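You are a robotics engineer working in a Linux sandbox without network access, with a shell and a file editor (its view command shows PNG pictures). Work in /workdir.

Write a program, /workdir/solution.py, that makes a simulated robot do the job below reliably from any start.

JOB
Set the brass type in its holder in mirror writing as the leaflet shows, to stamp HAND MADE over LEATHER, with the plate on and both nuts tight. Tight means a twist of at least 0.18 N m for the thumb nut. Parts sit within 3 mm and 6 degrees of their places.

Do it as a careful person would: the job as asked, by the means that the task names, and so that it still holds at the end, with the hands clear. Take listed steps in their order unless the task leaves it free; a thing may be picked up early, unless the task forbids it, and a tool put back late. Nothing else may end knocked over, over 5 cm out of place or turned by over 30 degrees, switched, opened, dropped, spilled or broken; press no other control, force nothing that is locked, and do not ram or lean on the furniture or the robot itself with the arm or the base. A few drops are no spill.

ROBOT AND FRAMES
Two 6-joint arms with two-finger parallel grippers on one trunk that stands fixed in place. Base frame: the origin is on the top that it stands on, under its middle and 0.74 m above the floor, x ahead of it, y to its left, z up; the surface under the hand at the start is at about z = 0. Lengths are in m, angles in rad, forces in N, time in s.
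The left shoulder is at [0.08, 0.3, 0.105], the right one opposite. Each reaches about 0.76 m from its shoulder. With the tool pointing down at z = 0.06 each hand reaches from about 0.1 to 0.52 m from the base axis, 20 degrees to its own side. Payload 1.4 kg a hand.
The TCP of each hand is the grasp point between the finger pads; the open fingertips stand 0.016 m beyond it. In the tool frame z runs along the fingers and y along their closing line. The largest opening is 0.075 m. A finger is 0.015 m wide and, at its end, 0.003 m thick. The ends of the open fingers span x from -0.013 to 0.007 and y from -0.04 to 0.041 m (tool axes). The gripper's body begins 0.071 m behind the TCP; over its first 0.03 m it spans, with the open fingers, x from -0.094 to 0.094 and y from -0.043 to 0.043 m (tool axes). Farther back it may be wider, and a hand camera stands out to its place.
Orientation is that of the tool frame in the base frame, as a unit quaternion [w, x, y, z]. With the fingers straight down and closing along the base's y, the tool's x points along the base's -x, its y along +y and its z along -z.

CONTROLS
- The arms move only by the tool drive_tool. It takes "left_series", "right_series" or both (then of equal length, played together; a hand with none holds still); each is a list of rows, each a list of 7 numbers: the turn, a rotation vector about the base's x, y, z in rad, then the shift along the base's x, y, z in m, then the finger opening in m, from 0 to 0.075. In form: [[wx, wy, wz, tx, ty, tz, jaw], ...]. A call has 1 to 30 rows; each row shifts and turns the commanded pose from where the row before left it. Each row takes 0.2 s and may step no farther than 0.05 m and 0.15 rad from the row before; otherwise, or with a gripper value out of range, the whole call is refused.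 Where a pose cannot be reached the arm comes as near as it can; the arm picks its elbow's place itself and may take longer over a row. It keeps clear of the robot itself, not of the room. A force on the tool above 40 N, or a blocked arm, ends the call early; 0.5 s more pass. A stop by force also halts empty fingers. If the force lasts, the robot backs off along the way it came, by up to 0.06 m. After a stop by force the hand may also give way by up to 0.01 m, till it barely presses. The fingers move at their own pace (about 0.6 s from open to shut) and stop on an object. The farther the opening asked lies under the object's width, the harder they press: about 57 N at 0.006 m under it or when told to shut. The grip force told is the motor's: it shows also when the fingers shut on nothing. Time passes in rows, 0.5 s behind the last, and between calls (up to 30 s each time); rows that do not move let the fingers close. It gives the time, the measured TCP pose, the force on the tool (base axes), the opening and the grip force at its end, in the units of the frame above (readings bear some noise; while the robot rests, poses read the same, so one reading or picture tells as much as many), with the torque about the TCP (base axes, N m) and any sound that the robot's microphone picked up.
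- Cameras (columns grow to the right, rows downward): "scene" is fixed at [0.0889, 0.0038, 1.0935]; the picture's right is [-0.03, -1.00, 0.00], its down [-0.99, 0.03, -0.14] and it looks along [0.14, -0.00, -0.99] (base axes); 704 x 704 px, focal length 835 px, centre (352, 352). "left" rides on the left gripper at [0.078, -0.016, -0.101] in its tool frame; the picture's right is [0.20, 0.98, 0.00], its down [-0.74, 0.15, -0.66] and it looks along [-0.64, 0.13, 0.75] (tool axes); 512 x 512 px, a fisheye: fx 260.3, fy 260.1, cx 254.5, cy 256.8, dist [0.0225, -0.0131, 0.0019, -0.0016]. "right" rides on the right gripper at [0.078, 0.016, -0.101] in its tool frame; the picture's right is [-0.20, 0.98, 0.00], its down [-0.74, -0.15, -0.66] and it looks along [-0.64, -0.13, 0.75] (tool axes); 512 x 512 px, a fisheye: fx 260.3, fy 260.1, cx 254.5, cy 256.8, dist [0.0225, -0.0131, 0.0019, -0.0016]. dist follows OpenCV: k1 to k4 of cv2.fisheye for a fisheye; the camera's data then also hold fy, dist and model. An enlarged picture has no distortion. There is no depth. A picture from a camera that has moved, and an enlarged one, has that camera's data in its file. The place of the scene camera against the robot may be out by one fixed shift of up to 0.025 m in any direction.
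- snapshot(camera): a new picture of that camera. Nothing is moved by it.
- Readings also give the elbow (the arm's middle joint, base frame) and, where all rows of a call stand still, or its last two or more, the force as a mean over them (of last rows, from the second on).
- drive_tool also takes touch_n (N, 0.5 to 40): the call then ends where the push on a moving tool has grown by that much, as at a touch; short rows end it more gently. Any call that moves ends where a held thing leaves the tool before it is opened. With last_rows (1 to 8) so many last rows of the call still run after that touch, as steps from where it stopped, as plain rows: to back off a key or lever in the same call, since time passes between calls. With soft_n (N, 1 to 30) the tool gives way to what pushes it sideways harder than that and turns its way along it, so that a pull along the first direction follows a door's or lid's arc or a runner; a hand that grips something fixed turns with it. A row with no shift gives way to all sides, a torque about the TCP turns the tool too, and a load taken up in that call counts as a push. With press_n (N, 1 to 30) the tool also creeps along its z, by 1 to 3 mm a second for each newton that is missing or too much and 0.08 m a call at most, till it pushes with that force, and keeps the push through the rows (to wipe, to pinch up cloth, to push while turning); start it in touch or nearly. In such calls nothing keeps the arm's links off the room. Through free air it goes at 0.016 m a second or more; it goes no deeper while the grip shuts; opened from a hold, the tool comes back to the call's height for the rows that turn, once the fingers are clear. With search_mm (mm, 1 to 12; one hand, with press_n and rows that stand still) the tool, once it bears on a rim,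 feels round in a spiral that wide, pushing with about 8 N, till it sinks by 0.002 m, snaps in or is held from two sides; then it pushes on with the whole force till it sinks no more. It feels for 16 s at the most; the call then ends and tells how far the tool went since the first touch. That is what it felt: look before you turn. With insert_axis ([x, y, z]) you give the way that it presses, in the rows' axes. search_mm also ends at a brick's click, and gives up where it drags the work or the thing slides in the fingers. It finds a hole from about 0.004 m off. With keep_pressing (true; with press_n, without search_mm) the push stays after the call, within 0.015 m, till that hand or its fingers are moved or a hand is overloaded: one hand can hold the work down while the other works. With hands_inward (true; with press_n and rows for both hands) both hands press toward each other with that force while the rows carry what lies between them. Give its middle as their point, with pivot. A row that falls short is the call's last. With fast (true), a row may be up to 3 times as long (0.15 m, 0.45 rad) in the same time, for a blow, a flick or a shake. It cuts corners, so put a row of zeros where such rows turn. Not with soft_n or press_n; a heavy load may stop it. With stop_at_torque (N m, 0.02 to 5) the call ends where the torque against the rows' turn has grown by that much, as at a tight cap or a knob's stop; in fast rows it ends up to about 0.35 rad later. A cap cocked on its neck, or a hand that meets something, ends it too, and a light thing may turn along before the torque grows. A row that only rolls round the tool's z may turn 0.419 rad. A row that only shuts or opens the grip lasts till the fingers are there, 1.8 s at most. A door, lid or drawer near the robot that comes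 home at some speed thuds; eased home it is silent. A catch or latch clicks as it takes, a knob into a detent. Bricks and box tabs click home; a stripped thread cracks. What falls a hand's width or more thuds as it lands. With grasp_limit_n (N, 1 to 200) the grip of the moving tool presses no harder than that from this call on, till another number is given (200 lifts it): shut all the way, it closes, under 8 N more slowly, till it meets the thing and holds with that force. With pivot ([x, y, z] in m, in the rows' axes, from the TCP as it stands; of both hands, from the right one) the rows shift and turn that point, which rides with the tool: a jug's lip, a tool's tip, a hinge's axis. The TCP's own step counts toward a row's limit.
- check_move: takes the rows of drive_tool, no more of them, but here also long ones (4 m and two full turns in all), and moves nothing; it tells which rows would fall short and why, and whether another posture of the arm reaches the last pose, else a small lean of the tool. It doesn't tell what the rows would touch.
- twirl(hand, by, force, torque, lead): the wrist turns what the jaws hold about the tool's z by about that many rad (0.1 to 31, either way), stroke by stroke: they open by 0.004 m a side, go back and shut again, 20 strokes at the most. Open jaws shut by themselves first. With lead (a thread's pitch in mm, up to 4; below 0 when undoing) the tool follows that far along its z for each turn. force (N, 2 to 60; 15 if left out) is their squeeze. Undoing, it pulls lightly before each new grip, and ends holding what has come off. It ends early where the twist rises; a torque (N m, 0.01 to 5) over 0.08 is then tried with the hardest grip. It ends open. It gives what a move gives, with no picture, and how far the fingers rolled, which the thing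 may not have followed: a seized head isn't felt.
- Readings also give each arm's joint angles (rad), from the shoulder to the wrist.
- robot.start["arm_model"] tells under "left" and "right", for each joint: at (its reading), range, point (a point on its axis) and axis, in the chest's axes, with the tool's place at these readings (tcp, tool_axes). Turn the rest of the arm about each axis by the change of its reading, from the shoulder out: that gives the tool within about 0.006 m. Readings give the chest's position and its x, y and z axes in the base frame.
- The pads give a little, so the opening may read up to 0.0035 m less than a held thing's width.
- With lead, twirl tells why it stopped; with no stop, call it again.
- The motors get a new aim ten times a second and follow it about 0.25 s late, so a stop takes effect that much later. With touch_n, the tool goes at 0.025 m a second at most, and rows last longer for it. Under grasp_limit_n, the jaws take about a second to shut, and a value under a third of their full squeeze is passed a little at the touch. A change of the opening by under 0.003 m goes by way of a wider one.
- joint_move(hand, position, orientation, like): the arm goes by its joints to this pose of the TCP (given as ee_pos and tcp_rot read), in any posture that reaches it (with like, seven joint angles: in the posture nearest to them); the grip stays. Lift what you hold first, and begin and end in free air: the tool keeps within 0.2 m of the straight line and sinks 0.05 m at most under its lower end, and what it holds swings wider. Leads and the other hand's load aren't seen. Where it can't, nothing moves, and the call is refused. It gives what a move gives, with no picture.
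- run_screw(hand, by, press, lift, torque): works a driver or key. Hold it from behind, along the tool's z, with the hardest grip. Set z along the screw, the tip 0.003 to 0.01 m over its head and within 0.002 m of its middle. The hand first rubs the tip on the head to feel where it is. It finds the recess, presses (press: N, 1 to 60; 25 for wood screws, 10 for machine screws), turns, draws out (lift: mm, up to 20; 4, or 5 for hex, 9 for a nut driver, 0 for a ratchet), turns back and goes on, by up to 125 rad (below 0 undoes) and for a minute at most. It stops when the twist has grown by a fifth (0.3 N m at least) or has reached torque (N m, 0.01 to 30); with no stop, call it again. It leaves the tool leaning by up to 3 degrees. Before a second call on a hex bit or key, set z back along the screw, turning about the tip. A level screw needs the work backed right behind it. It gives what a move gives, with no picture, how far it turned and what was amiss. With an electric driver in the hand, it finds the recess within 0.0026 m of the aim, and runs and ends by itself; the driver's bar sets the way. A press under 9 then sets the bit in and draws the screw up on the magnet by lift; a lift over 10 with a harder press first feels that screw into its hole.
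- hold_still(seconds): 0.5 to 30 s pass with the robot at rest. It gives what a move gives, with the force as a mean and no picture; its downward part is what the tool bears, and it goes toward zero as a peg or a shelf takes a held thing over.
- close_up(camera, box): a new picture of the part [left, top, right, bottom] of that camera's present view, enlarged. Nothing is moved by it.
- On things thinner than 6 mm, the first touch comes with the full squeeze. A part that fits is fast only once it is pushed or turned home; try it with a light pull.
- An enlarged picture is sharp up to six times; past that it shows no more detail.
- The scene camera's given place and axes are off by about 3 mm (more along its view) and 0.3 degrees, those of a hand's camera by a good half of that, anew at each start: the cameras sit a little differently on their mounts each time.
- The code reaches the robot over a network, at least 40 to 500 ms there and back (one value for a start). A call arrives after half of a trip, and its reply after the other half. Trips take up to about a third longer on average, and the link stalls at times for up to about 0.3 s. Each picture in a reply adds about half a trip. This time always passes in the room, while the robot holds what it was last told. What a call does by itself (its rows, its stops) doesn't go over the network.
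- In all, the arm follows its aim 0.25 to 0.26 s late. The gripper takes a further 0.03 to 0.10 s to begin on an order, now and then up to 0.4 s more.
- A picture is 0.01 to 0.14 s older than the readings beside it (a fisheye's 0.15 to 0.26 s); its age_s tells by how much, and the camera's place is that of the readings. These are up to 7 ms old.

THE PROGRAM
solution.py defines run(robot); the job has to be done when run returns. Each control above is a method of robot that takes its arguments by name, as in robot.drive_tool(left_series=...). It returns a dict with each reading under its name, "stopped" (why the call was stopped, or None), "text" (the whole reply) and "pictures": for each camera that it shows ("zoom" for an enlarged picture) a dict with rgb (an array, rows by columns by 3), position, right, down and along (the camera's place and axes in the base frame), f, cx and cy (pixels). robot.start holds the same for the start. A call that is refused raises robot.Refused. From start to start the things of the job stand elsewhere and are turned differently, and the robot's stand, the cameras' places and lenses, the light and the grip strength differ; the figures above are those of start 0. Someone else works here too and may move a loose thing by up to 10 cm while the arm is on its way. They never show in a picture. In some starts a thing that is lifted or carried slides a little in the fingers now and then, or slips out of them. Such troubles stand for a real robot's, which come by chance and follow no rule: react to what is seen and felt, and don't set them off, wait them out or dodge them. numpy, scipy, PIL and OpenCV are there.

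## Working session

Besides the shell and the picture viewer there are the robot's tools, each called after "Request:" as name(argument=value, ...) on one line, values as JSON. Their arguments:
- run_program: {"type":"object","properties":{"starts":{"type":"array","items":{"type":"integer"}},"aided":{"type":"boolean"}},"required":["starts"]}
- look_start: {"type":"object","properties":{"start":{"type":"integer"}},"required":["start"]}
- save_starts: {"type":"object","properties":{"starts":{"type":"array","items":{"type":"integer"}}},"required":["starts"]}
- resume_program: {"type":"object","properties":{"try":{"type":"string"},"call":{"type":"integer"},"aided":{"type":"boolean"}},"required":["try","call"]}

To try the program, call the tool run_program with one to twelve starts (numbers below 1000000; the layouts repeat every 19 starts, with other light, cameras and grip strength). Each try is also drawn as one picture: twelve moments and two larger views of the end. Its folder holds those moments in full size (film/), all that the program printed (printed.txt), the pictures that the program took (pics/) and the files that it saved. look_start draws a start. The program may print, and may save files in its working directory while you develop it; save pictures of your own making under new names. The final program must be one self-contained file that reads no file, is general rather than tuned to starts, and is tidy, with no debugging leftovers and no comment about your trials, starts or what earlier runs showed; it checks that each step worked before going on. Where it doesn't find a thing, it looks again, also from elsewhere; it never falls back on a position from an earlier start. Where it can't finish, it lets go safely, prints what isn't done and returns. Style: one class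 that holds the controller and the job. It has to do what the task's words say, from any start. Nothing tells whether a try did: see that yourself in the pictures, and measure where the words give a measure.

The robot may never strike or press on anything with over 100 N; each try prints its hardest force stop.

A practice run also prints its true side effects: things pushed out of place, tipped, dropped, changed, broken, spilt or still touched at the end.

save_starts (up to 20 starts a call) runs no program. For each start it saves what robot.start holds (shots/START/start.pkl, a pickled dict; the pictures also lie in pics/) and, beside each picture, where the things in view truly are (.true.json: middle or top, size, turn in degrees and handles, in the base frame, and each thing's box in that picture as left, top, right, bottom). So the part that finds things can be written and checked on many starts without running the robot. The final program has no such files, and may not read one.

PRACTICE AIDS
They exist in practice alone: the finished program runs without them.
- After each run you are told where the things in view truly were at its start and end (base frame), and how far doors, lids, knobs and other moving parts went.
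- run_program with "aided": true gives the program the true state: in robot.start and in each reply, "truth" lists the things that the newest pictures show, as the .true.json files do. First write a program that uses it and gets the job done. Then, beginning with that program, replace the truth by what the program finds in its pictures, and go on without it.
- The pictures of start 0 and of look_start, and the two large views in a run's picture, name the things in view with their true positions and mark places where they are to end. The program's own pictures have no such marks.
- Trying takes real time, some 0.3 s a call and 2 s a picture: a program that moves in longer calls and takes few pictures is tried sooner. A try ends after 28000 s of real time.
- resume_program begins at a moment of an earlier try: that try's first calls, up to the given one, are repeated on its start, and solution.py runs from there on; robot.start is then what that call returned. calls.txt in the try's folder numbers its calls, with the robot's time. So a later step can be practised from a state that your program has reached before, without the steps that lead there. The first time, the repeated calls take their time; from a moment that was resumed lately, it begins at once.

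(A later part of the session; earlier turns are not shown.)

```bash
cd /workdir; cat src/f_hand.py src/g_motion.py
```

```text
# ---------------------------------------------------------------- the hand and its grips

WIDE_OPEN, FINGERTIP = 0.075, 0.0158
PAD = np.array([0.0, 0.0, 0.0115])      # the middle of what the fingertips pinch, in the tool's frame
FRICTION = np.array([0.002, 0.003, 0.002, 0.003, 0.003, 0.003])     # how far each joint trails its command
HOVER = 0.045                           # from how high the hand comes down on a place
LOOKOUT = 0.033                         # at what height it stops on the way, to look
GAP = 0.011                             # how much wider than a part the fingers open
PITCHES = np.radians([-29, -24, -13, 0, 7, 14, 21, 29, 37, 44, 51])         # above zero the camera's side is lowered

# One finger, shut; the rest of the hand as balls (x, y, z, radius).
FINGER = np.array([(x, y, FINGERTIP - h) for h in (0, 0.005, 0.01, 0.016, 0.024, 0.033, 0.044, 0.056)
                   for x in np.linspace(-0.005 - 0.9 * h, 0.007, 3 + int(h / 0.008))
                   for y in (0, np.interp(h, (0, 0.028, 0.065), (0.0023, 0.007, 0.022)))])
FINGER_SOLID = hull(FINGER)
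PALM = np.array([(x, y, -0.066, 0.017) for x in np.linspace(-0.095, 0, 5) for y in (-0.032, 0, 0.032)]
                + [(0.08, y, -0.105, 0.03) for y in (-0.008, 0.008)] + [(0.04, 0, -0.1, 0.025)]
                + [(-0.044, 0, z, 0.04) for z in (-0.11, -0.14, -0.17)])
FLOOR = np.array([[0.0, 0.0, 1.0, 0.0]])
POLE = [cylinder(0.05, (0, 0.048)), cylinder(0.036, (0, 0.11)), box((-0.35, 0.022), (-0.025, 0.025), (0.1, 0.8))]
ARM_BASES = {side: [cylinder(0.05, (0, 0.145), (0.06, 0.3 * side))] for side in SIDE.values()}


def finger_solids(tool, opening):
    return [(FINGER_SOLID * [1, s, 1, 1]) @ inv(tool @ shift(y=s * opening / 2)) for s in (1, -1)]


def arm_balls(arm, q, opening):
    """The hand and forearm in the world, as middles and radii."""
    places, tool = joint_frames(arm.side, q + joint_error(q, arm.error))
    finger = FINGER + [0, opening / 2, 0]
    points = np.r_[apply(tool, np.r_[finger, finger * [1, -1, 1], PALM[:, :3]]), np.linspace(places[2], places[3], 6)]
    return apply(inv(arm.from_world), points), np.r_[np.zeros(2 * len(finger)), PALM[:, 3], [0.045] * 6]


BODY = stacked(POLE + [s for solids in ARM_BASES.values() for s in solids])


def elbow_room(arm, q):
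    """How far the hand is from the robot's body and from its own upper arm."""
    places, tool = joint_frames(arm.side, q)
    hand, radii = apply(tool, np.r_[PALM[:, :3], [PAD]]), np.r_[PALM[:, 3], 0.015]
    upper_arm = np.linalg.norm(hand[:, None] - np.linspace(places[1], places[2], 10), axis=2).min(1) - 0.03
    forearm = gaps(BODY, np.linspace(places[2], places[3], 6)).min() - 0.025
    return min((np.minimum(gaps(BODY, hand), upper_arm) - radii).min(), forearm)


def arm_solids(arm):
    """The links of an arm where it stands."""
    places, tool = joint_frames(arm.side, arm.q)
    cube = box_corners(*[(-0.04, 0.04)] * 3)
    links = [hull(np.r_[a + cube, b + cube]) for a, b in zip(places[1:4], places[2:5])]
    return links + placed(tool, [box((-0.11, 0.11), (-0.06, 0.06), (-0.2, 0.02))])


def grips_on(kind, R):
    """The tool's poses, in the part's frame, for taking a part that rests with the turn R."""
    grips, up = [], R[2]
    lowest = (kind.corners @ up).min() + kind.floor_gap
    for axis, width, pinch, doubt in kind.holds:
        for y, pitch in itertools.product((axis, -axis), PITCHES) if abs(axis @ up) < 0.3 else ():
            z = -unit(up - y * (y @ up))
            tool = np.c_[np.cross(y, z), y, z] @ ry(-pitch)
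            T = pose(tool, pinch - tool @ PAD)
            tip = apply(T, box_corners((-0.005, 0.007), (-width / 2, width / 2), (FINGERTIP,)))
            T[:3, 3] -= z * max(0, lowest - (tip @ up).min())
            grips.append(Record(pose=T, approach=T, width=width, opening=width + GAP, blind=False,
                                cost=doubt + 0.5 * (pitch - kind.best_pitch) ** 2))
            grips[-1].plain = grips[-1]
    return grips


def cramped_grips(grips, up):
    """The grips made off the middle, higher or askew; the closing fingers then square the part up."""
    found = []
    for grip, aside, higher, skew, lean in itertools.product(grips, (0, 0.004, -0.004), (0, 0.003),
                                                             (0, 0.3, -0.3), (0, 0.28, -0.28)):
        level = np.cross(grip.pose[:3, 1], up)
        T = shift(*aside * level + higher * up) @ grip.pose
        pad = shift(*apply(T, PAD))
        found.append(changed(grip, pose=T, approach=pad @ pose(turn(skew * up) @ turn(lean * level)) @ inv(pad) @ T,
                             opening=grip.opening + 0.008 * (abs(skew) + abs(lean)),
                             cost=grip.cost + 60 * (abs(aside) + higher) + abs(skew) + 1.5 * abs(lean)))
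    return found


def grabs_on(part):
    """Grips from above across a part that lies any way, the best first; how it then sits in the fingers is not known."""
    corners, grabs = part.kind.corners @ part.pose[:3, :3].T, []
    axes = [part.pose[:3, :3] @ axis for axis, _, _, _ in part.kind.holds]
    narrowest = min(headings(np.eye(3), 180, 2), key=lambda R: np.ptp(corners @ R[:, 1]))
    for R, pitch, aside, higher in itertools.product(headings(narrowest, 360, 15), PITCHES[1:-1:2], (0, 0.004, -0.004),
                                                     np.arange(-0.002, corners[:, 2].max(), 0.003)):
        across, tool = corners @ R[:, 1], R @ ry(-pitch) @ DOWN
        T = pose(part.pose[:3, :3].T) @ pose(tool, R @ (aside, (across.min() + across.max()) / 2, higher) - tool @ PAD)
        grabs.append(Record(pose=T, approach=T, width=min(width for _, width, _, _ in part.kind.holds), blind=True,
                            opening=np.ptp(across) + GAP, cost=1.5 * math.acos(min(1, abs(axes @ R[:, 1]).max()))
                            + 20 * np.ptp(across) + 70 * (abs(aside) + higher) + 0.5 * (pitch - 0.1) ** 2))
    return sorted(grabs, key=lambda grab: grab.cost)


def settings_down(kind, stage, grip):
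    """The part's poses for letting go at a stage: level, or tipped so far that the hand need not lean too much."""
    tool = stage.pose[:3, :3] @ grip[:3, :3]
    if abs(tool[2, 1]) > 0.25:
        return []
    pitch = math.atan2(-tool[2, 0], -tool[2, 2])
    most = kind.tips[2] if stage.rest else abs(grip[:2, 1]) @ kind.tips[:2]
    tips = {pitch - min(max(pitch, low), high) for low, high in np.radians([(-20, 40), (-27, 44), (-33, 47)])}
    return [resting(kind.corners, turn(tool[:, 1] * tip) @ stage.pose[:3, :3], stage.pose[:3, 3], stage.floor)
            for tip in tips if abs(tip) < most]


def kind_of(name, shape, corners, fit, rests, spans, holds, **more):
    """A kind of part. Each hold is a closing line, the width along it, the point to pinch and a cost."""
    low, high = corners.min(0), corners.max(0)
    kind = Record(name=name, shape=shape, corners=corners, fit=fit, rests=rests, box=box(*zip(low, high)),
                  templates=None,
                  turns=[headings(R, span, 10) for R, span in zip(rests, spans)],
                  cloud=box_corners(*[np.linspace(a, b, 2 + int((b - a) / 0.014)) for a, b in zip(low, high)]),
                  holds=[(np.array(axis, float), width, np.array(pinch), cost) for axis, width, pinch, cost in holds],
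                  **more)
    kind.grips = [grips_on(kind, R) for R in rests]
    return kind


# Heights over a part's seat: at entry it first meets the holder, it is pushed toward release, and within inside it is on.
# Tipped by up to tips (upright about its x or y, or lying), it falls back. The hand seats it at a pitch within leans.
PIECE_KIND = kind_of("piece", PIECES[None], PIECE_CORNERS, fit_piece, PIECE_RESTS, (180, 360, 360, 180),
                     [((0, 1, 0), 0.0159, (0, 0, 0.0065), 0), ((1, 0, 0), 0.0159, (0, 0, 0.0055), 0.1),
                      ((0, 0, 1), 0.0253, (0, 0, 0), 0.3)],
                     tumbles=[swing(UP, z) @ R for z in directions(180) for R in headings(np.eye(3), 180, 15)], least_score=0.55,
                     floor_gap=0.0025, best_pitch=0.2, tips=(0.5, 0.39, 0.45), leans=(-0.3, 0.56),
                     entry=POCKET_DEPTH, inside=(-0.006, 0.0028), release=0.003)
NUT_KIND = kind_of("nut", NUT, NUT_CORNERS, fit_nut, NUT_RESTS, (10, 180),
                   [((*xy, 0), 2 * NUT_RADIUS, (0, 0, 0), 0) for xy in ring(1, 12)[:6]]
                   + [((0, 0, 1), 2 * NUT_HALF, (0, 0, 0), 0.3)],
                   tumbles=[swing(UP, z) for z in directions(400)[:200]], least_score=0.62,
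                   floor_gap=0.003, best_pitch=0.0, tips=(0.7, 0.7, 0), leans=(-0.08, 0.08),
                   entry=0.009, inside=(0.0025, 0.0072), release=0.0005)
PLATE_KIND = kind_of("plate", PLATE, box_corners((-0.138, 0.138), (-0.0292, 0.0292), (-PLATE_THICKNESS, 0)),
                     fit_plate, [np.eye(3)], (180,),
                     [((0, 1, 0), 2 * PLATE_HALF[1], (x, 0, -0.002), 8 * abs(x)) for x in (0, -0.03, 0.03)],
                     least_score=0.55, floor_gap=-0.002, best_pitch=0.05, tips=(0.05, 0.05, 0), leans=(-0.45, 0.56),
                     entry=0.0175, inside=(-0.003, 0.0095), release=0.004)


def shape_of(part):
    return PIECES[part.letter] if part.kind is PIECE_KIND else part.kind.shape


# A piece is eased into its pocket by one corner. Each step: how far toward that corner along x and y and
# how high over the seat (mm), and how far it leans that way along x and y (rad).
EASING = np.array([(-1, -2, 13, 0.06, 0.11), (-2, -3.5, 13, 0.12, 0.22), (-2, -3.5, 10, 0.12, 0.22),
                   (-2, -3.5, 6.5, 0.12, 0.22), (0, -3.5, 6.5, 0.12, 0.22), (2, -3.5, 6, 0.12, 0.22),
                   (4, -3.5, 5.5, 0.12, 0.22), (4, -3.5, 5.5, 0.12, 0.22), (2, -2, 5, 0.06, 0.22),
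                   (1, 0, 4.5, 0.03, 0.22), (1, 2, 4.5, 0, 0.22), (1, 4, 4.5, 0, 0.22), (1, 5, 4, 0, 0.22),
                   (0.5, 4, 3, 0, 0.15), (0.5, 3, 2, 0, 0.07), (0, 2, 0, 0, 0), (0, 0, -2, 0, 0)]) * (1e-3, 1e-3, 1e-3, 1, 1)


def eased(seat, corner, x, y, z, lean_x, lean_y):
    """A piece's pose on the holder at one step of EASING toward the corner (the signs of x and y)."""
    foot = shift(*seat[:3, 3]) @ shift(z=PIECE_BOTTOM)
    R = rx(-lean_y * corner[1]) @ ry(lean_x * corner[0])
    return foot @ pose(R, (x * corner[0], y * corner[1], z)) @ inv(foot) @ seat


# The seats on the holder.
PLATE_SEAT = shift(z=PLATE_THICKNESS)
NUT_SEATS = {stud: shift(*stud, PLATE_SEAT[2, 3] + NUT_HALF) for stud in STUDS}
PIECE_SEATS = {pocket: shift(*pocket, -POCKET_DEPTH - PIECE_BOTTOM) for pocket in POCKETS}
NUT_GRIP = pose(DOWN, PAD + 0.0015 * UP)        # the tool over a nut's seat while it turns the nut
NUT_OPENING = 2 * NUT_RADIUS + 0.014
STROKE_STEP = 0.135
FIRM, ENOUGH = 0.42, 0.29       # the twist to tighten to, and the one that will do if the work turns along first
HALF_TURN = pose(rz(np.pi))
SAME_HALF_TURNED = ("H", "N", "*")
PATIENCE = 24       # so many steps in a row may bring the job no further


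class Trouble(Exception):
    """A step has not worked; the table has to be looked over again."""


class TypeSetter:
    """Sets the type, puts the plate on and tightens the nuts.

    The world is the scene camera's frame. Each arm is calibrated against it with its own camera,
    and every grip and insertion is aimed from a fresh picture of that camera.
    """

    def __init__(self, robot):
        self.robot = robot
        self.arms = [Record(name=name, side=side, error=np.zeros(len(ERROR_SPREAD)), from_world=np.eye(4),
                            lead=np.zeros(6), jaw=WIDE_OPEN, held=None, parked=False, calibrated=False,
                            lens=view_of(robot.start["pictures"][name])) for name, side in SIDE.items()]
        self.take_readings(robot.start)
        for arm in self.arms:
            arm.aim, arm.mount = arm.q, inv(true_tool(arm, arm.q)) @ arm.lens.read
        self.slab = self.leaflet = self.holder = self.plate = None
        self.scene_shift = np.eye(4)
        self.parts = []             # the loose pieces and nuts
        self.doubted = []           # the places where a part was lost, or was not found from close by
        self.filled = set()         # the pockets that hold their piece
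        self.plate_on = False
        self.nuts_on = {}           # for each stud with a nut, whether that is tight
        self.shunned = []           # the arms and postures with which a step has failed
        self.unrest = 0.0           # grows while the job comes no further, so that plans vary
        self.last_trouble = None
        self.random = np.random.default_rng(0)

    # ------------------------------------------------------------ moving

    def take_readings(self, reply):
        for arm in self.arms:
            R = Rotation.from_quat(np.roll(reply[arm.name + "_tcp_rot"], -1)).as_matrix()
            arm.q = joint_angles(arm.side, pose(R, reply[arm.name + "_ee_pos"]))
            arm.width, arm.torque = reply[arm.name + "_grip_width"], np.array(reply[arm.name + "_torque"])
        return reply

    def rows_for(self, arm, path, rest=1):
        """The rows that take the arm from its aim through the path, leading each joint by its friction."""
        poses = [joint_frames(arm.side, arm.aim + arm.lead)[1]]
        for q in path:
            arm.lead, arm.aim = np.clip(arm.lead + 1.5 * (q - arm.aim), -FRICTION, FRICTION), q
            poses.append(joint_frames(arm.side, q + arm.lead)[1])
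        poses += poses[-1:] * rest
        return [np.r_[turn_of(B[:3, :3] @ A[:3, :3].T), B[:3, 3] - A[:3, 3], arm.jaw].tolist()
                for A, B in zip(poses, poses[1:])]

    def follow(self, arm, path, rest=1, **options):
        """Drives along a path of joint readings; tells whether it came to the end without a stop."""
        rows, arm.parked = self.rows_for(arm, path, rest), False
        for first in range(0, len(rows), 30):
            reply = self.take_readings(self.robot.drive_tool(**{arm.name + "_series": rows[first:first + 30]}, **options))
            if arm.held and arm.jaw == 0 and arm.width < arm.held.width - 0.007:
                note("slip", said(reply), true_tool(arm, arm.q)[:3, 3].round(3))
                self.forget(arm.held.part, true_tool(arm, arm.q)[:3, 3])
                opening, arm.held, arm.aim = arm.held.width + 0.008, None, arm.q
                self.grip(arm, min(opening, WIDE_OPEN))
                raise Trouble("a part slipped out of the fingers")
            if reply["stopped"]:
                note("stopped", reply["stopped"], reply[arm.name + "_contact_force"])
                arm.aim = arm.q
                return False
        return True

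    def move(self, arm, T, step=0.012, **options):
        """Takes the tool straight to the pose T."""
        start = true_tool(arm, arm.aim)
        way = twist_of(inv(start) @ T)
        n = math.ceil(max(np.linalg.norm(way[:3]) / step, np.linalg.norm(way[3:]) / 0.1, 1))
        first, last = readings_for(arm, start) - arm.aim, readings_for(arm, T)
        path = [readings_for(arm, start @ twist(way * k / n)) - first * (1 - k / n) for k in range(1, n)]
        return self.follow(arm, [*path, last], **options)

    @staticmethod
    def descent(arm, T, height):
        """The joint readings on a way down to that height over T that ends with each joint moving one set way.

        So the joints' friction leaves the same offset each time, and a measured miss can be aimed off.
        """
        heights = np.linspace(HOVER - 0.008, height, 2 + int((HOVER - 0.008 - height) / 0.011))
        top, *path = [readings_for(arm, shift(z=z) @ T) for z in (HOVER, *heights)]
        way = np.where(top - path[0] > -0.002, 1, -1)
        return [path[0] + way * np.maximum(abs(top - path[0]), 0.014), *path]

    def hover(self, arm, T, opening=None):
        """Brings the hand over the pose T, to where it can look."""
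        top, *path = self.descent(arm, T, LOOKOUT)
        self.travel(arm, top, opening, path)
        arm.aim = arm.q

    def come_down(self, arm, T, height=0.0):
        """Draws straight up from close by and comes down anew, to that height over the pose T."""
        path, here = self.descent(arm, T, height), true_tool(arm, arm.aim)
        rise = max(0.0, T[2, 3] + LOOKOUT - here[2, 3])
        up = [readings_for(arm, shift(z=z) @ here) for z in np.linspace(0, rise, 1 + int(rise / 0.01))[1:]]
        if not self.follow(arm, up + self.joint_path(arm, [[arm.aim, *up][-1], path[0]]) + path[1:]):
            raise Trouble("the hand was stopped on its way down")

    def home_in(self, arm, T):
        """Makes up for what the hand lacks of the pose T, if that is much; gives the twist that is still lacking."""
        for _ in range(2):
            if apart(true_tool(arm, arm.q), T) > 0.0028:
                note("home in", (twist_of(inv(T) @ true_tool(arm, arm.q)) * MMDEG).round(1))
                arm.aim = arm.q
                self.move(arm, T, step=0.003)
        return twist_of(inv(true_tool(arm, arm.q)) @ T)

    def lift(self, arm, height, step=0.012):
        if not self.move(arm, shift(z=height) @ true_tool(arm, arm.aim), step):
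            raise Trouble("the hand was stopped as it rose")

    def grip(self, arm, opening, force=200):
        arm.jaw = opening
        self.follow(arm, [], rest=2, grasp_limit_n=force)

    @staticmethod
    def joint_path(arm, corners):
        """Joint readings from corner to corner, in steps that a row can take."""
        path = []
        for a, b in zip(corners, corners[1:]):
            poses = [joint_frames(arm.side, q)[1] for q in np.linspace(a, b, 7)]
            steps = np.array([twist_of(inv(A) @ B) for A, B in zip(poses, poses[1:])]).reshape(-1, 2, 3)
            n = math.ceil(6 * (np.linalg.norm(steps, axis=2) / (0.033, 0.125)).max())
            path += list(np.linspace(a, b, n + 1)[1:])
        return path

    @staticmethod
    def raised(arm, q, rise, pull):
        """The joint readings with the tool higher and drawn in toward the arm's base."""
        inward = min(pull, max(0.0, math.hypot(*joint_frames(arm.side, q)[1][:2, 3] - (0.06, 0.3 * arm.side)) - 0.25))
        T = shift(-inward * math.cos(q[0]), -inward * math.sin(q[0]), rise) @ joint_frames(arm.side, q)[1]
        return np.clip(joint_angles(arm.side, T), *EASY_REACH)

    def way_to(self, arm, goal):
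        """The path to the joint readings goal that keeps best clear of everything."""
        room, start = self.obstacles(arm), arm.q
        width, wide_berth = arm.width if arm.held else max(arm.jaw, arm.width), 0.022 if arm.calibrated else 0.04
        at_ends = min(self.clearance(arm, q, width, room, arm.held) for q in (start, goal))

        def way(rise, pull, via=()):
            over = [self.raised(arm, q, rise, pull) for q in (start, goal)] if rise else []
            path = self.joint_path(arm, [start, *over[:1], *via, *over[1:], goal]) or [goal]
            free = np.array([self.clearance(arm, q, width, room, arm.held) for q in
                             np.r_[path, (np.r_[[start], path][:-1] + path) / 2]])
            return Record(path=path, least=free.min(),
                          cost=100 * (np.maximum(wide_berth - free, 0) ** 2).sum() + 0.2 * rise + 0.001 * len(path))

        best = min((way(*over) for over in ((0, 0), (0.035, 0), (0.07, 0.04), (0.12, 0.1))), key=lambda way: way.cost)
        for _ in range(60):
            if best.least > min(wide_berth / 2, at_ends - 0.003):
                break
            via = np.clip((start + goal) / 2 + self.random.normal(0, 0.4, 6), *EASY_REACH)
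            best = min(best, way(self.random.choice((0, 0.05)), 0, [via]), key=lambda way: way.cost)
        note("travel", arm.name, len(best.path), "least %.3f" % best.least, _)
        if best.least < min(0.0, self.clearance(arm, start, width, room, arm.held)) - 0.002:
            raise Trouble("there is no free way for the hand")
        return best.path

    def travel(self, arm, goal, opening=None, onward=()):
        """Goes to the joint readings goal, and on through more of them."""
        arm.aim, arm.jaw = arm.q, arm.jaw if opening is None else opening
        if not self.follow(arm, [*self.way_to(arm, goal), *onward]) \
                or apart(true_tool(arm, arm.q), true_tool(arm, arm.aim)) > 0.02:
            raise Trouble("the hand did not get where it was sent")

    @staticmethod
    def parking(arm):
        heading = 1.8 * arm.side
        place = (0.06 + 0.37 * math.cos(heading), 0.3 * arm.side + 0.37 * math.sin(heading), 0.12)
        return joint_angles(arm.side, pose(rz(heading) @ ry(-0.3) @ DOWN, place))

    def swing_aside(self):
        """Takes both arms from where they start out to the sides."""
        paths = [self.joint_path(arm, [arm.q, self.parking(arm)]) for arm in self.arms]
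        count = max(map(len, paths))
        self.take_readings(self.robot.drive_tool(**{arm.name + "_series": self.rows_for(arm, path, count - len(path))
                                                    for arm, path in zip(self.arms, paths)}))
        for arm in self.arms:
            arm.parked = True

    def park(self, but=None):
        """Takes the arms, but for that one, out to the sides."""
        for arm in self.arms:
            if arm is not but and not arm.parked:
                self.travel(arm, self.parking(arm))
                arm.parked = True

    # ------------------------------------------------------------ what is in the way

    def mounted(self, plate=True):
        """The solids of what has been put on the holder, in its frame."""
        solids = [s for pocket in self.filled for s in placed(PIECE_SEATS[pocket], PIECES[None].solids)]
        solids += placed(PLATE_SEAT, [PLATE_KIND.box]) * (plate and self.plate_on)
        return solids + [s for stud in self.nuts_on for s in placed(NUT_SEATS[stud], [cylinder(NUT_RADIUS, (-0.005, 0.01))])]

    def stands(self):
        """The solids of the arms' bases and of the pole between them."""
        bases = [s for arm in self.arms for s in placed(inv(arm.from_world), ARM_BASES[arm.side])]
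        return bases + placed(shift(*np.mean([arm.error[BASE_ERROR][:2] for arm in self.arms], axis=0)), POLE)

    def solids(self, without=None):
        """All that stands on the table, apart from the arms and that part."""
        loose = [part for part in self.parts + [self.plate] * (not self.plate_on) if part and part is not without]
        solids = self.stands() + placed(self.slab, SLAB.solids) + placed(self.leaflet, LEAFLET.solids)
        solids += placed(self.holder, HOLDER.solids + self.mounted()) if self.holder is not None else []
        return solids + [s for part in loose for s in placed(part.pose, PLATE.solids if part is self.plate else [part.kind.box])]

    def obstacles(self, arm=None, without=None):
        without = arm.held.part if arm and arm.held else without
        return stacked([FLOOR] + self.solids(without) + placed(self.slab, BARS))

    @staticmethod
    def clearance(arm, q, opening, room, held=None):
        """How far the arm, and what it holds, is from the nearest obstacle."""
        points, radii = arm_balls(arm, q, opening)
        least = (gaps(room, points) - radii).min()
        if held:
            least = min(least, gaps(room, apply(true_tool(arm, q) @ held.pose, held.part.kind.cloud)).min())
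        return float(least)
```

```bash
cd /workdir; sed -n 1,230p src/h_look.py
```

```text
    # ------------------------------------------------------------ looking

    def picture(self, name, lens, points=None, rim=0):
        """A camera's whole view, or the part of it round the points, short of its rim, enlarged."""
        if points is None:
            return view_of(self.robot.snapshot(camera=name)["pictures"][name])
        uv = pixels(lens, points).clip(rim, lens.size - rim)
        half = max(np.ptp(uv, axis=0).max() / 2, lens.size[0] / 12 + 1)
        middle = ((uv.max(0) + uv.min(0)) / 2).clip(rim + half, lens.size - rim - half)
        corners = [int(b) for b in (*(middle - half), *(middle + half))]
        return view_of(self.robot.close_up(camera=name, box=corners)["pictures"]["zoom"])

    def look(self, arm, points=None):
        """A picture from the hand, with the fingers as all that blocks it."""
        view = self.picture(arm.name, changed(arm.lens, pose=true_camera(arm, arm.q)), points, rim=70)
        arm.q = joint_angles(arm.side, view.read @ inv(arm.mount))
        view.pose, view.tool = true_camera(arm, arm.q), true_tool(arm, arm.q)
        view.blockers = finger_solids(view.tool, arm.held.width if arm.held else arm.width)
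        return view

    def among(self, view, middle, half, without=None):
        """The view with whatever stands between the camera and the place round middle as blockers."""
        probes = middle + box_corners(*[np.linspace(-half, half, 5)] * 3)
        solids = placed(np.eye(4), self.solids(without), -0.0005)
        near = [s for s in solids if hidden(placed(np.eye(4), [s], half / 4), probes, view.pose[:3, 3]).any()]
        decoys = outlines_of([part for part in self.parts if part is not without], 0.002) + placed(self.leaflet, LEAFLET.solids)
        decoys += placed(self.holder, self.mounted(plate=False), 0.002) + placed(np.eye(4), view.blockers, 0.002)
        faces = [s for pocket in self.filled for s in placed(self.holder @ PIECE_SEATS[pocket], [LETTER_FIELD])]
        return changed(view, blockers=view.blockers + placed(np.eye(4), near, -0.001), decoys=decoys, faces=faces,
                       ground=[FLOOR] + solids + placed(self.slab, BARS))

    def dressed_holder(self):
        """The holder's edges, with those of what has been put on it."""
        lines = [apply(PIECE_SEATS[pocket], loop(o, PIECE_FACE)) for pocket in self.filled for o in OUTLINES[POCKETS[pocket]]]
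        lines += [apply(PLATE_SEAT, loop(o, z)) for o in PLATE_OUTLINES for z in (0, -PLATE_THICKNESS) if self.plate_on]
        solids = [s for pocket in self.filled for s in placed(PIECE_SEATS[pocket], PIECES[None].solids, 0.0012)]
        solids += placed(PLATE_SEAT, PLATE.solids) * self.plate_on
        solids += [s for stud in self.nuts_on for s in placed(NUT_SEATS[stud], [NUT_KIND.box], 0.002)]
        return with_edges(HOLDER, lines, 0.003, solids)

    def orient_holder(self, sightings):
        """Turns the empty holder's pose round if the gap shows in the other row."""
        votes = sum(way * refine([view], MIDDLE_POCKET, T @ half, spread(1e-4, 0.01), 0).share
                    for view, T in sightings for way, half in ((1, np.eye(4)), (-1, HALF_TURN)))
        note("holder votes %.2f of %d" % (votes, len(sightings)))
        if votes < 0 and not self.filled:
            self.holder = self.holder @ HALF_TURN

    def scene_views(self):
        """The scene camera's whole view and enlarged tiles of the table; the first time, finds the fixed things."""
        whole = self.picture("scene", None)
        whole.pose = self.scene_shift @ whole.read
        first = self.leaflet is None
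        if first:
            fit = find_slab(whole)
            if fit.share < 0.5:
                raise Trouble("the slab is not found")
            self.slab = fit.pose
        tiles, half = [], np.array([0.15, 0.12])
        for middle in box_corners((-0.19, 0.09), np.linspace(-0.44, 0.44, 5), (0,))[:, :2] + self.slab[:2, 3]:
            corners = box_corners(*zip(middle - half - 0.015, middle + half + 0.015), (0, 0.03))
            if in_view(whole, pixels(whole, box_corners(*np.linspace(middle - half, middle + half, 5).T, (0,)))).any():
                tiles.append(changed(self.picture("scene", whole, corners), low=middle - half, high=middle + half))
        if first:
            slab = refine(tiles, SLAB, self.slab, spread(0.01, (0.2, 0.2, 2)), 0.002).pose
            self.scene_shift = shift(z=SLAB_TOP - slab[2, 3]) @ self.scene_shift
            self.slab = levelled(pose(slab[:3, :3], (*slab[:2, 3], SLAB_TOP)))
        for view in [whole, *tiles]:
            view.pose = self.scene_shift @ view.read
        if first:
            fit = find_leaflet(whole, self.slab)
            if fit.share < 0.5:
                raise Trouble("the leaflet is not found")
            self.leaflet = fit.pose
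        for view in [whole, *tiles]:
            view.blockers = placed(self.leaflet, LEAFLET.solids, 0.002) + placed(self.slab, SLAB.solids, -0.002) \
                + self.stands()[:-1] + [s for arm in self.arms for s in arm_solids(arm)]
        return whole, tiles

    def find_holder(self, whole, tiles):
        """Looks for the holder in a whole view and its enlarged tiles; tells whether it is there."""
        shape, fits = self.dressed_holder(), []
        if self.holder is not None and still_there(tiles, shape, self.holder):
            return True
        for fit in find_long_part(whole, tiles, shape, self.slab, 360 if self.filled else 180):
            T = bedded(whole, self.slab, fit.pose)
            fits.append(changed(refine(fit.views, shape, T, spread((0.01, 0.01, 0.003), (0.7, 0.7, 2)), 0.0015),
                                views=fit.views))
        fit = best_of(fits)
        note("holder", [round(f.share, 2) for f in fits])
        if fit.share < 0.5:
            return False
        before, self.holder = self.holder, bedded(whole, self.slab, fit.pose)
        if before is not None and apart(before, self.holder) < 0.01 and before[:3, 0] @ self.holder[:3, 0] < -0.99:
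            self.holder = self.holder @ HALF_TURN
        elif before is None or apart(before, self.holder) >= 0.01:
            self.orient_holder([(view, fit.pose) for view in fit.views])
        return True

    def overviews(self):
        """Each half of the slab as a hand's camera shows it from high up."""
        for arm in self.arms:
            for q in self.viewpoints(arm, apply(self.slab, (-0.12 * arm.side, 0, 0.08)), 0.06)[:1]:
                self.park(but=arm)
                self.travel(arm, q, WIDE_OPEN)
                yield self.look(arm)

    def survey(self):
        """Looks the whole table over: with the scene camera, and with the hands' for what that does not show."""
        self.park()
        whole, tiles = self.scene_views()
        if not self.plate_on and not (self.plate and self.plate.on_bars and still_there(tiles, PLATE, self.plate.pose)):
            self.plate = find_plate(whole, tiles, self.slab)
        on_top = [self.plate] if self.plate and not self.plate_on and not self.plate.on_bars else []
        masked = [changed(view, blockers=view.blockers + outlines_of(on_top, 0.001)) for view in [whole, *tiles]]
        if not self.find_holder(masked[0], masked[1:]) and not any(self.find_holder(view, [view]) for view in self.overviews()):
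            raise Trouble("the holder is not found")
        for view in tiles:
            view.blockers += placed(self.holder, HOLDER.solids[:1] + self.mounted(), 0.001)
            view.blockers += outlines_of([self.plate] if self.plate and not self.plate_on else [], 0.001)
        before, self.parts = self.parts, []
        self.admit(part for part in before if part.askew)
        self.admit(part for part in small_parts(tiles, self.slab)
                   if all(np.linalg.norm((part.pose[:3, 3] - place)[:2]) > 0.008 for place in self.doubted))
        self.admit(part for part in before if part.seen_close and self.lacking(part.kind) > 0)
        note("survey", [k.name for k in self.missing()], [(p.letter or p.kind.name, p.pose[:3, 3].round(3).tolist()) for p in self.parts])
        for arm in self.arms:
            if not arm.calibrated:
                self.calibrate(arm)
        for view in self.overviews() if self.plate is None else ():
            if plate := find_plate(view, [view], self.slab):
                self.plate = plate
                break
        self.sweep(tiles)
        stock = [*SPARES, *(letter for pocket, letter in POCKETS.items() if pocket not in self.filled)]
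        letters = [part.letter for part in self.parts]
        for part in self.parts:
            if not part.seen_close and letters.count(part.letter) > stock.count(part.letter):
                part.letter = None

    def admit(self, parts):
        """Adds to the loose parts those that are new, and for which there is room where they seem to lie."""
        for part in parts:
            if all(apart(part.pose, other.pose) > 0.014 for other in self.parts) \
                    and (part.askew or distance(self.solids() + placed(self.slab, BARS), part.pose[:3, 3]) > 0.002):
                self.parts.append(part)

    def lacking(self, kind):
        """How many parts of this kind are not accounted for."""
        loose = len(POCKETS) + len(SPARES) - len(self.filled) if kind is PIECE_KIND else len(STUDS) - len(self.nuts_on)
        return loose - sum(part.kind is kind for part in self.parts)

    def missing(self):
        return [kind for kind in (PIECE_KIND, NUT_KIND) if self.lacking(kind) > 0]

    def forget(self, part, near=None):
        """Strikes a part off the loose ones; if it is lost, it is looked for near that place first."""
        self.parts = [other for other in self.parts if other is not part]
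        self.doubted += [] if near is None else [near]

    def viewpoints(self, arm, point, margin):
        """Joint readings at which the hand's camera looks down on the point, the steepest first."""
        room, found = self.obstacles(arm), []
        angles = np.arange(8) * np.pi / 4 + min(1.0, 5 * self.unrest) * self.random.random()
        for lean, heading, roll in itertools.product((0.15, 0.45, 0.75), angles, angles):
            R = rz(heading) @ ry(lean) @ DOWN @ rz(roll)
            q = readings_for(arm, pose(R, point + R @ (0.035, 0, -0.14)))
            if leeway(q) > 0.15 and self.clearance(arm, q, WIDE_OPEN, room) > margin:
                eye = true_camera(arm, q)[:3, 3]
                if (steep := unit(eye - point)[2]) > 0.6 and not hidden(self.solids(), point[None] + 0.02 * UP, eye)[0]:
                    found.append((steep, q))
        return [q for _, q in sorted(found, key=lambda f: -f[0])]

    def nearest_viewpoints(self, point):
        """The arm that is best placed to look at the point, and its viewpoints."""
        for arm in sorted(self.arms, key=lambda arm: 0.12 * arm.parked - arm.side * point[1]):
            if options := self.viewpoints(arm, point, 0.025):
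                return arm, options
        return None, []

    def calibrate(self, arm):
        """Finds how far the arm truly is from its readings, from views of the holder and the plate."""
        tilt = 0.1 if self.holder[2, 2] > 0.9999 else 0.5
        marks = [Record(shape=self.dressed_holder(), pose=self.holder, cov=spread((0.001, 0.001, 0.0005), (tilt, tilt, 0.2)))]
        if self.plate and self.plate.on_bars and not self.plate_on:
            marks.append(Record(shape=PLATE, pose=self.plate.pose, cov=spread((0.0015, 0.0015, 0.0007), 0.25)))
        places = [apply(mark.pose, (x, 0, 0)) for mark in marks for x in (0, -0.08, 0.08)]
        options = [q for place in places for q in self.viewpoints(arm, place, 0.045)]
        views, sightings, agree = [], [], []

        def sighted(view, *doubt):
            found = []
            for k, mark in enumerate(marks):
                view.pose = true_camera(arm, view.q)
                fit = find_near(view, mark.shape, mark.pose, *doubt)
                note("cal", arm.name, k, "share %.2f" % fit.share, getattr(fit, "count", 0), (twist_of(inv(mark.pose) @ fit.pose) * MMDEG).round(1) if fit.share else "")
                if fit.share > 0.65 and fit.count > 150:
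                    found.append((view.q, k, changed(fit, pose=inv(view.pose) @ fit.pose, view=view)))
            return found

        self.park(but=arm)
        while options and len(views) < 12 and len({id(q) for (q, _, _), good in zip(sightings, agree) if good}) < 6:
            self.travel(arm, max(options, key=lambda q: min(np.linalg.norm((q - view.q) * (2, 2, 2, 1, 1, 0.7))
                                                            for view in views)) if views else options[0], WIDE_OPEN)
            views.append(changed(self.look(arm), q=arm.q))
            views[-1].blockers += placed(self.leaflet, LEAFLET.solids) + self.stands()[:-1]
            shot("cal", views[-1], [])
            sightings += sighted(views[-1], *((0.018, 3.5, 200) if sum(agree) < 6 else (0.008, 2, 80)))
            agree = solve_arm(arm, marks, sightings)
        sightings = [sighting for view in views for sighting in sighted(view, 0.003, 0.7, 10)]
        agree = solve_arm(arm, marks, sightings)
        note("calibrated", np.array(agree, int), (arm.error * 1000).round(0))
        if len({id(q) for (q, _, _), good in zip(sightings, agree) if good}) < 4:
            arm.error, arm.from_world = np.zeros_like(arm.error), np.eye(4)
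            raise Trouble(f"the {arm.name} arm is not calibrated")
        self.orient_holder([(fit.view, fit.view.pose @ fit.pose) for _, k, fit in sightings if k == 0])
        arm.calibrated = True

    def sweep(self, views):
        """Looks with the hands' cameras till nothing is missing: where a part was lost, and where these views show nothing."""
        cells = apply(self.slab, box_corners(np.arange(-0.5, 0.51, 0.025), np.arange(-0.3, 0.23, 0.025), (0,)))
        cells[:, 2] = floor_under(self.slab, cells) + 0.008
        cells = cells[(distance(self.stands() + placed(self.leaflet, LEAFLET.solids), cells) > 0.005) & (cells[:, 0] > 0.0)]
        under = distance(self.solids(), cells) < 0.003
        cells[under, 2] = 0.04

        def shown(view):
            inside = ((cells[:, :2] > view.low) & (cells[:, :2] < view.high)).all(1)
            return inside & np.all([in_sight(view, cells + d) for d in box_corners(*[(-0.01, 0.01)] * 2, (0.004,))], axis=0)
```

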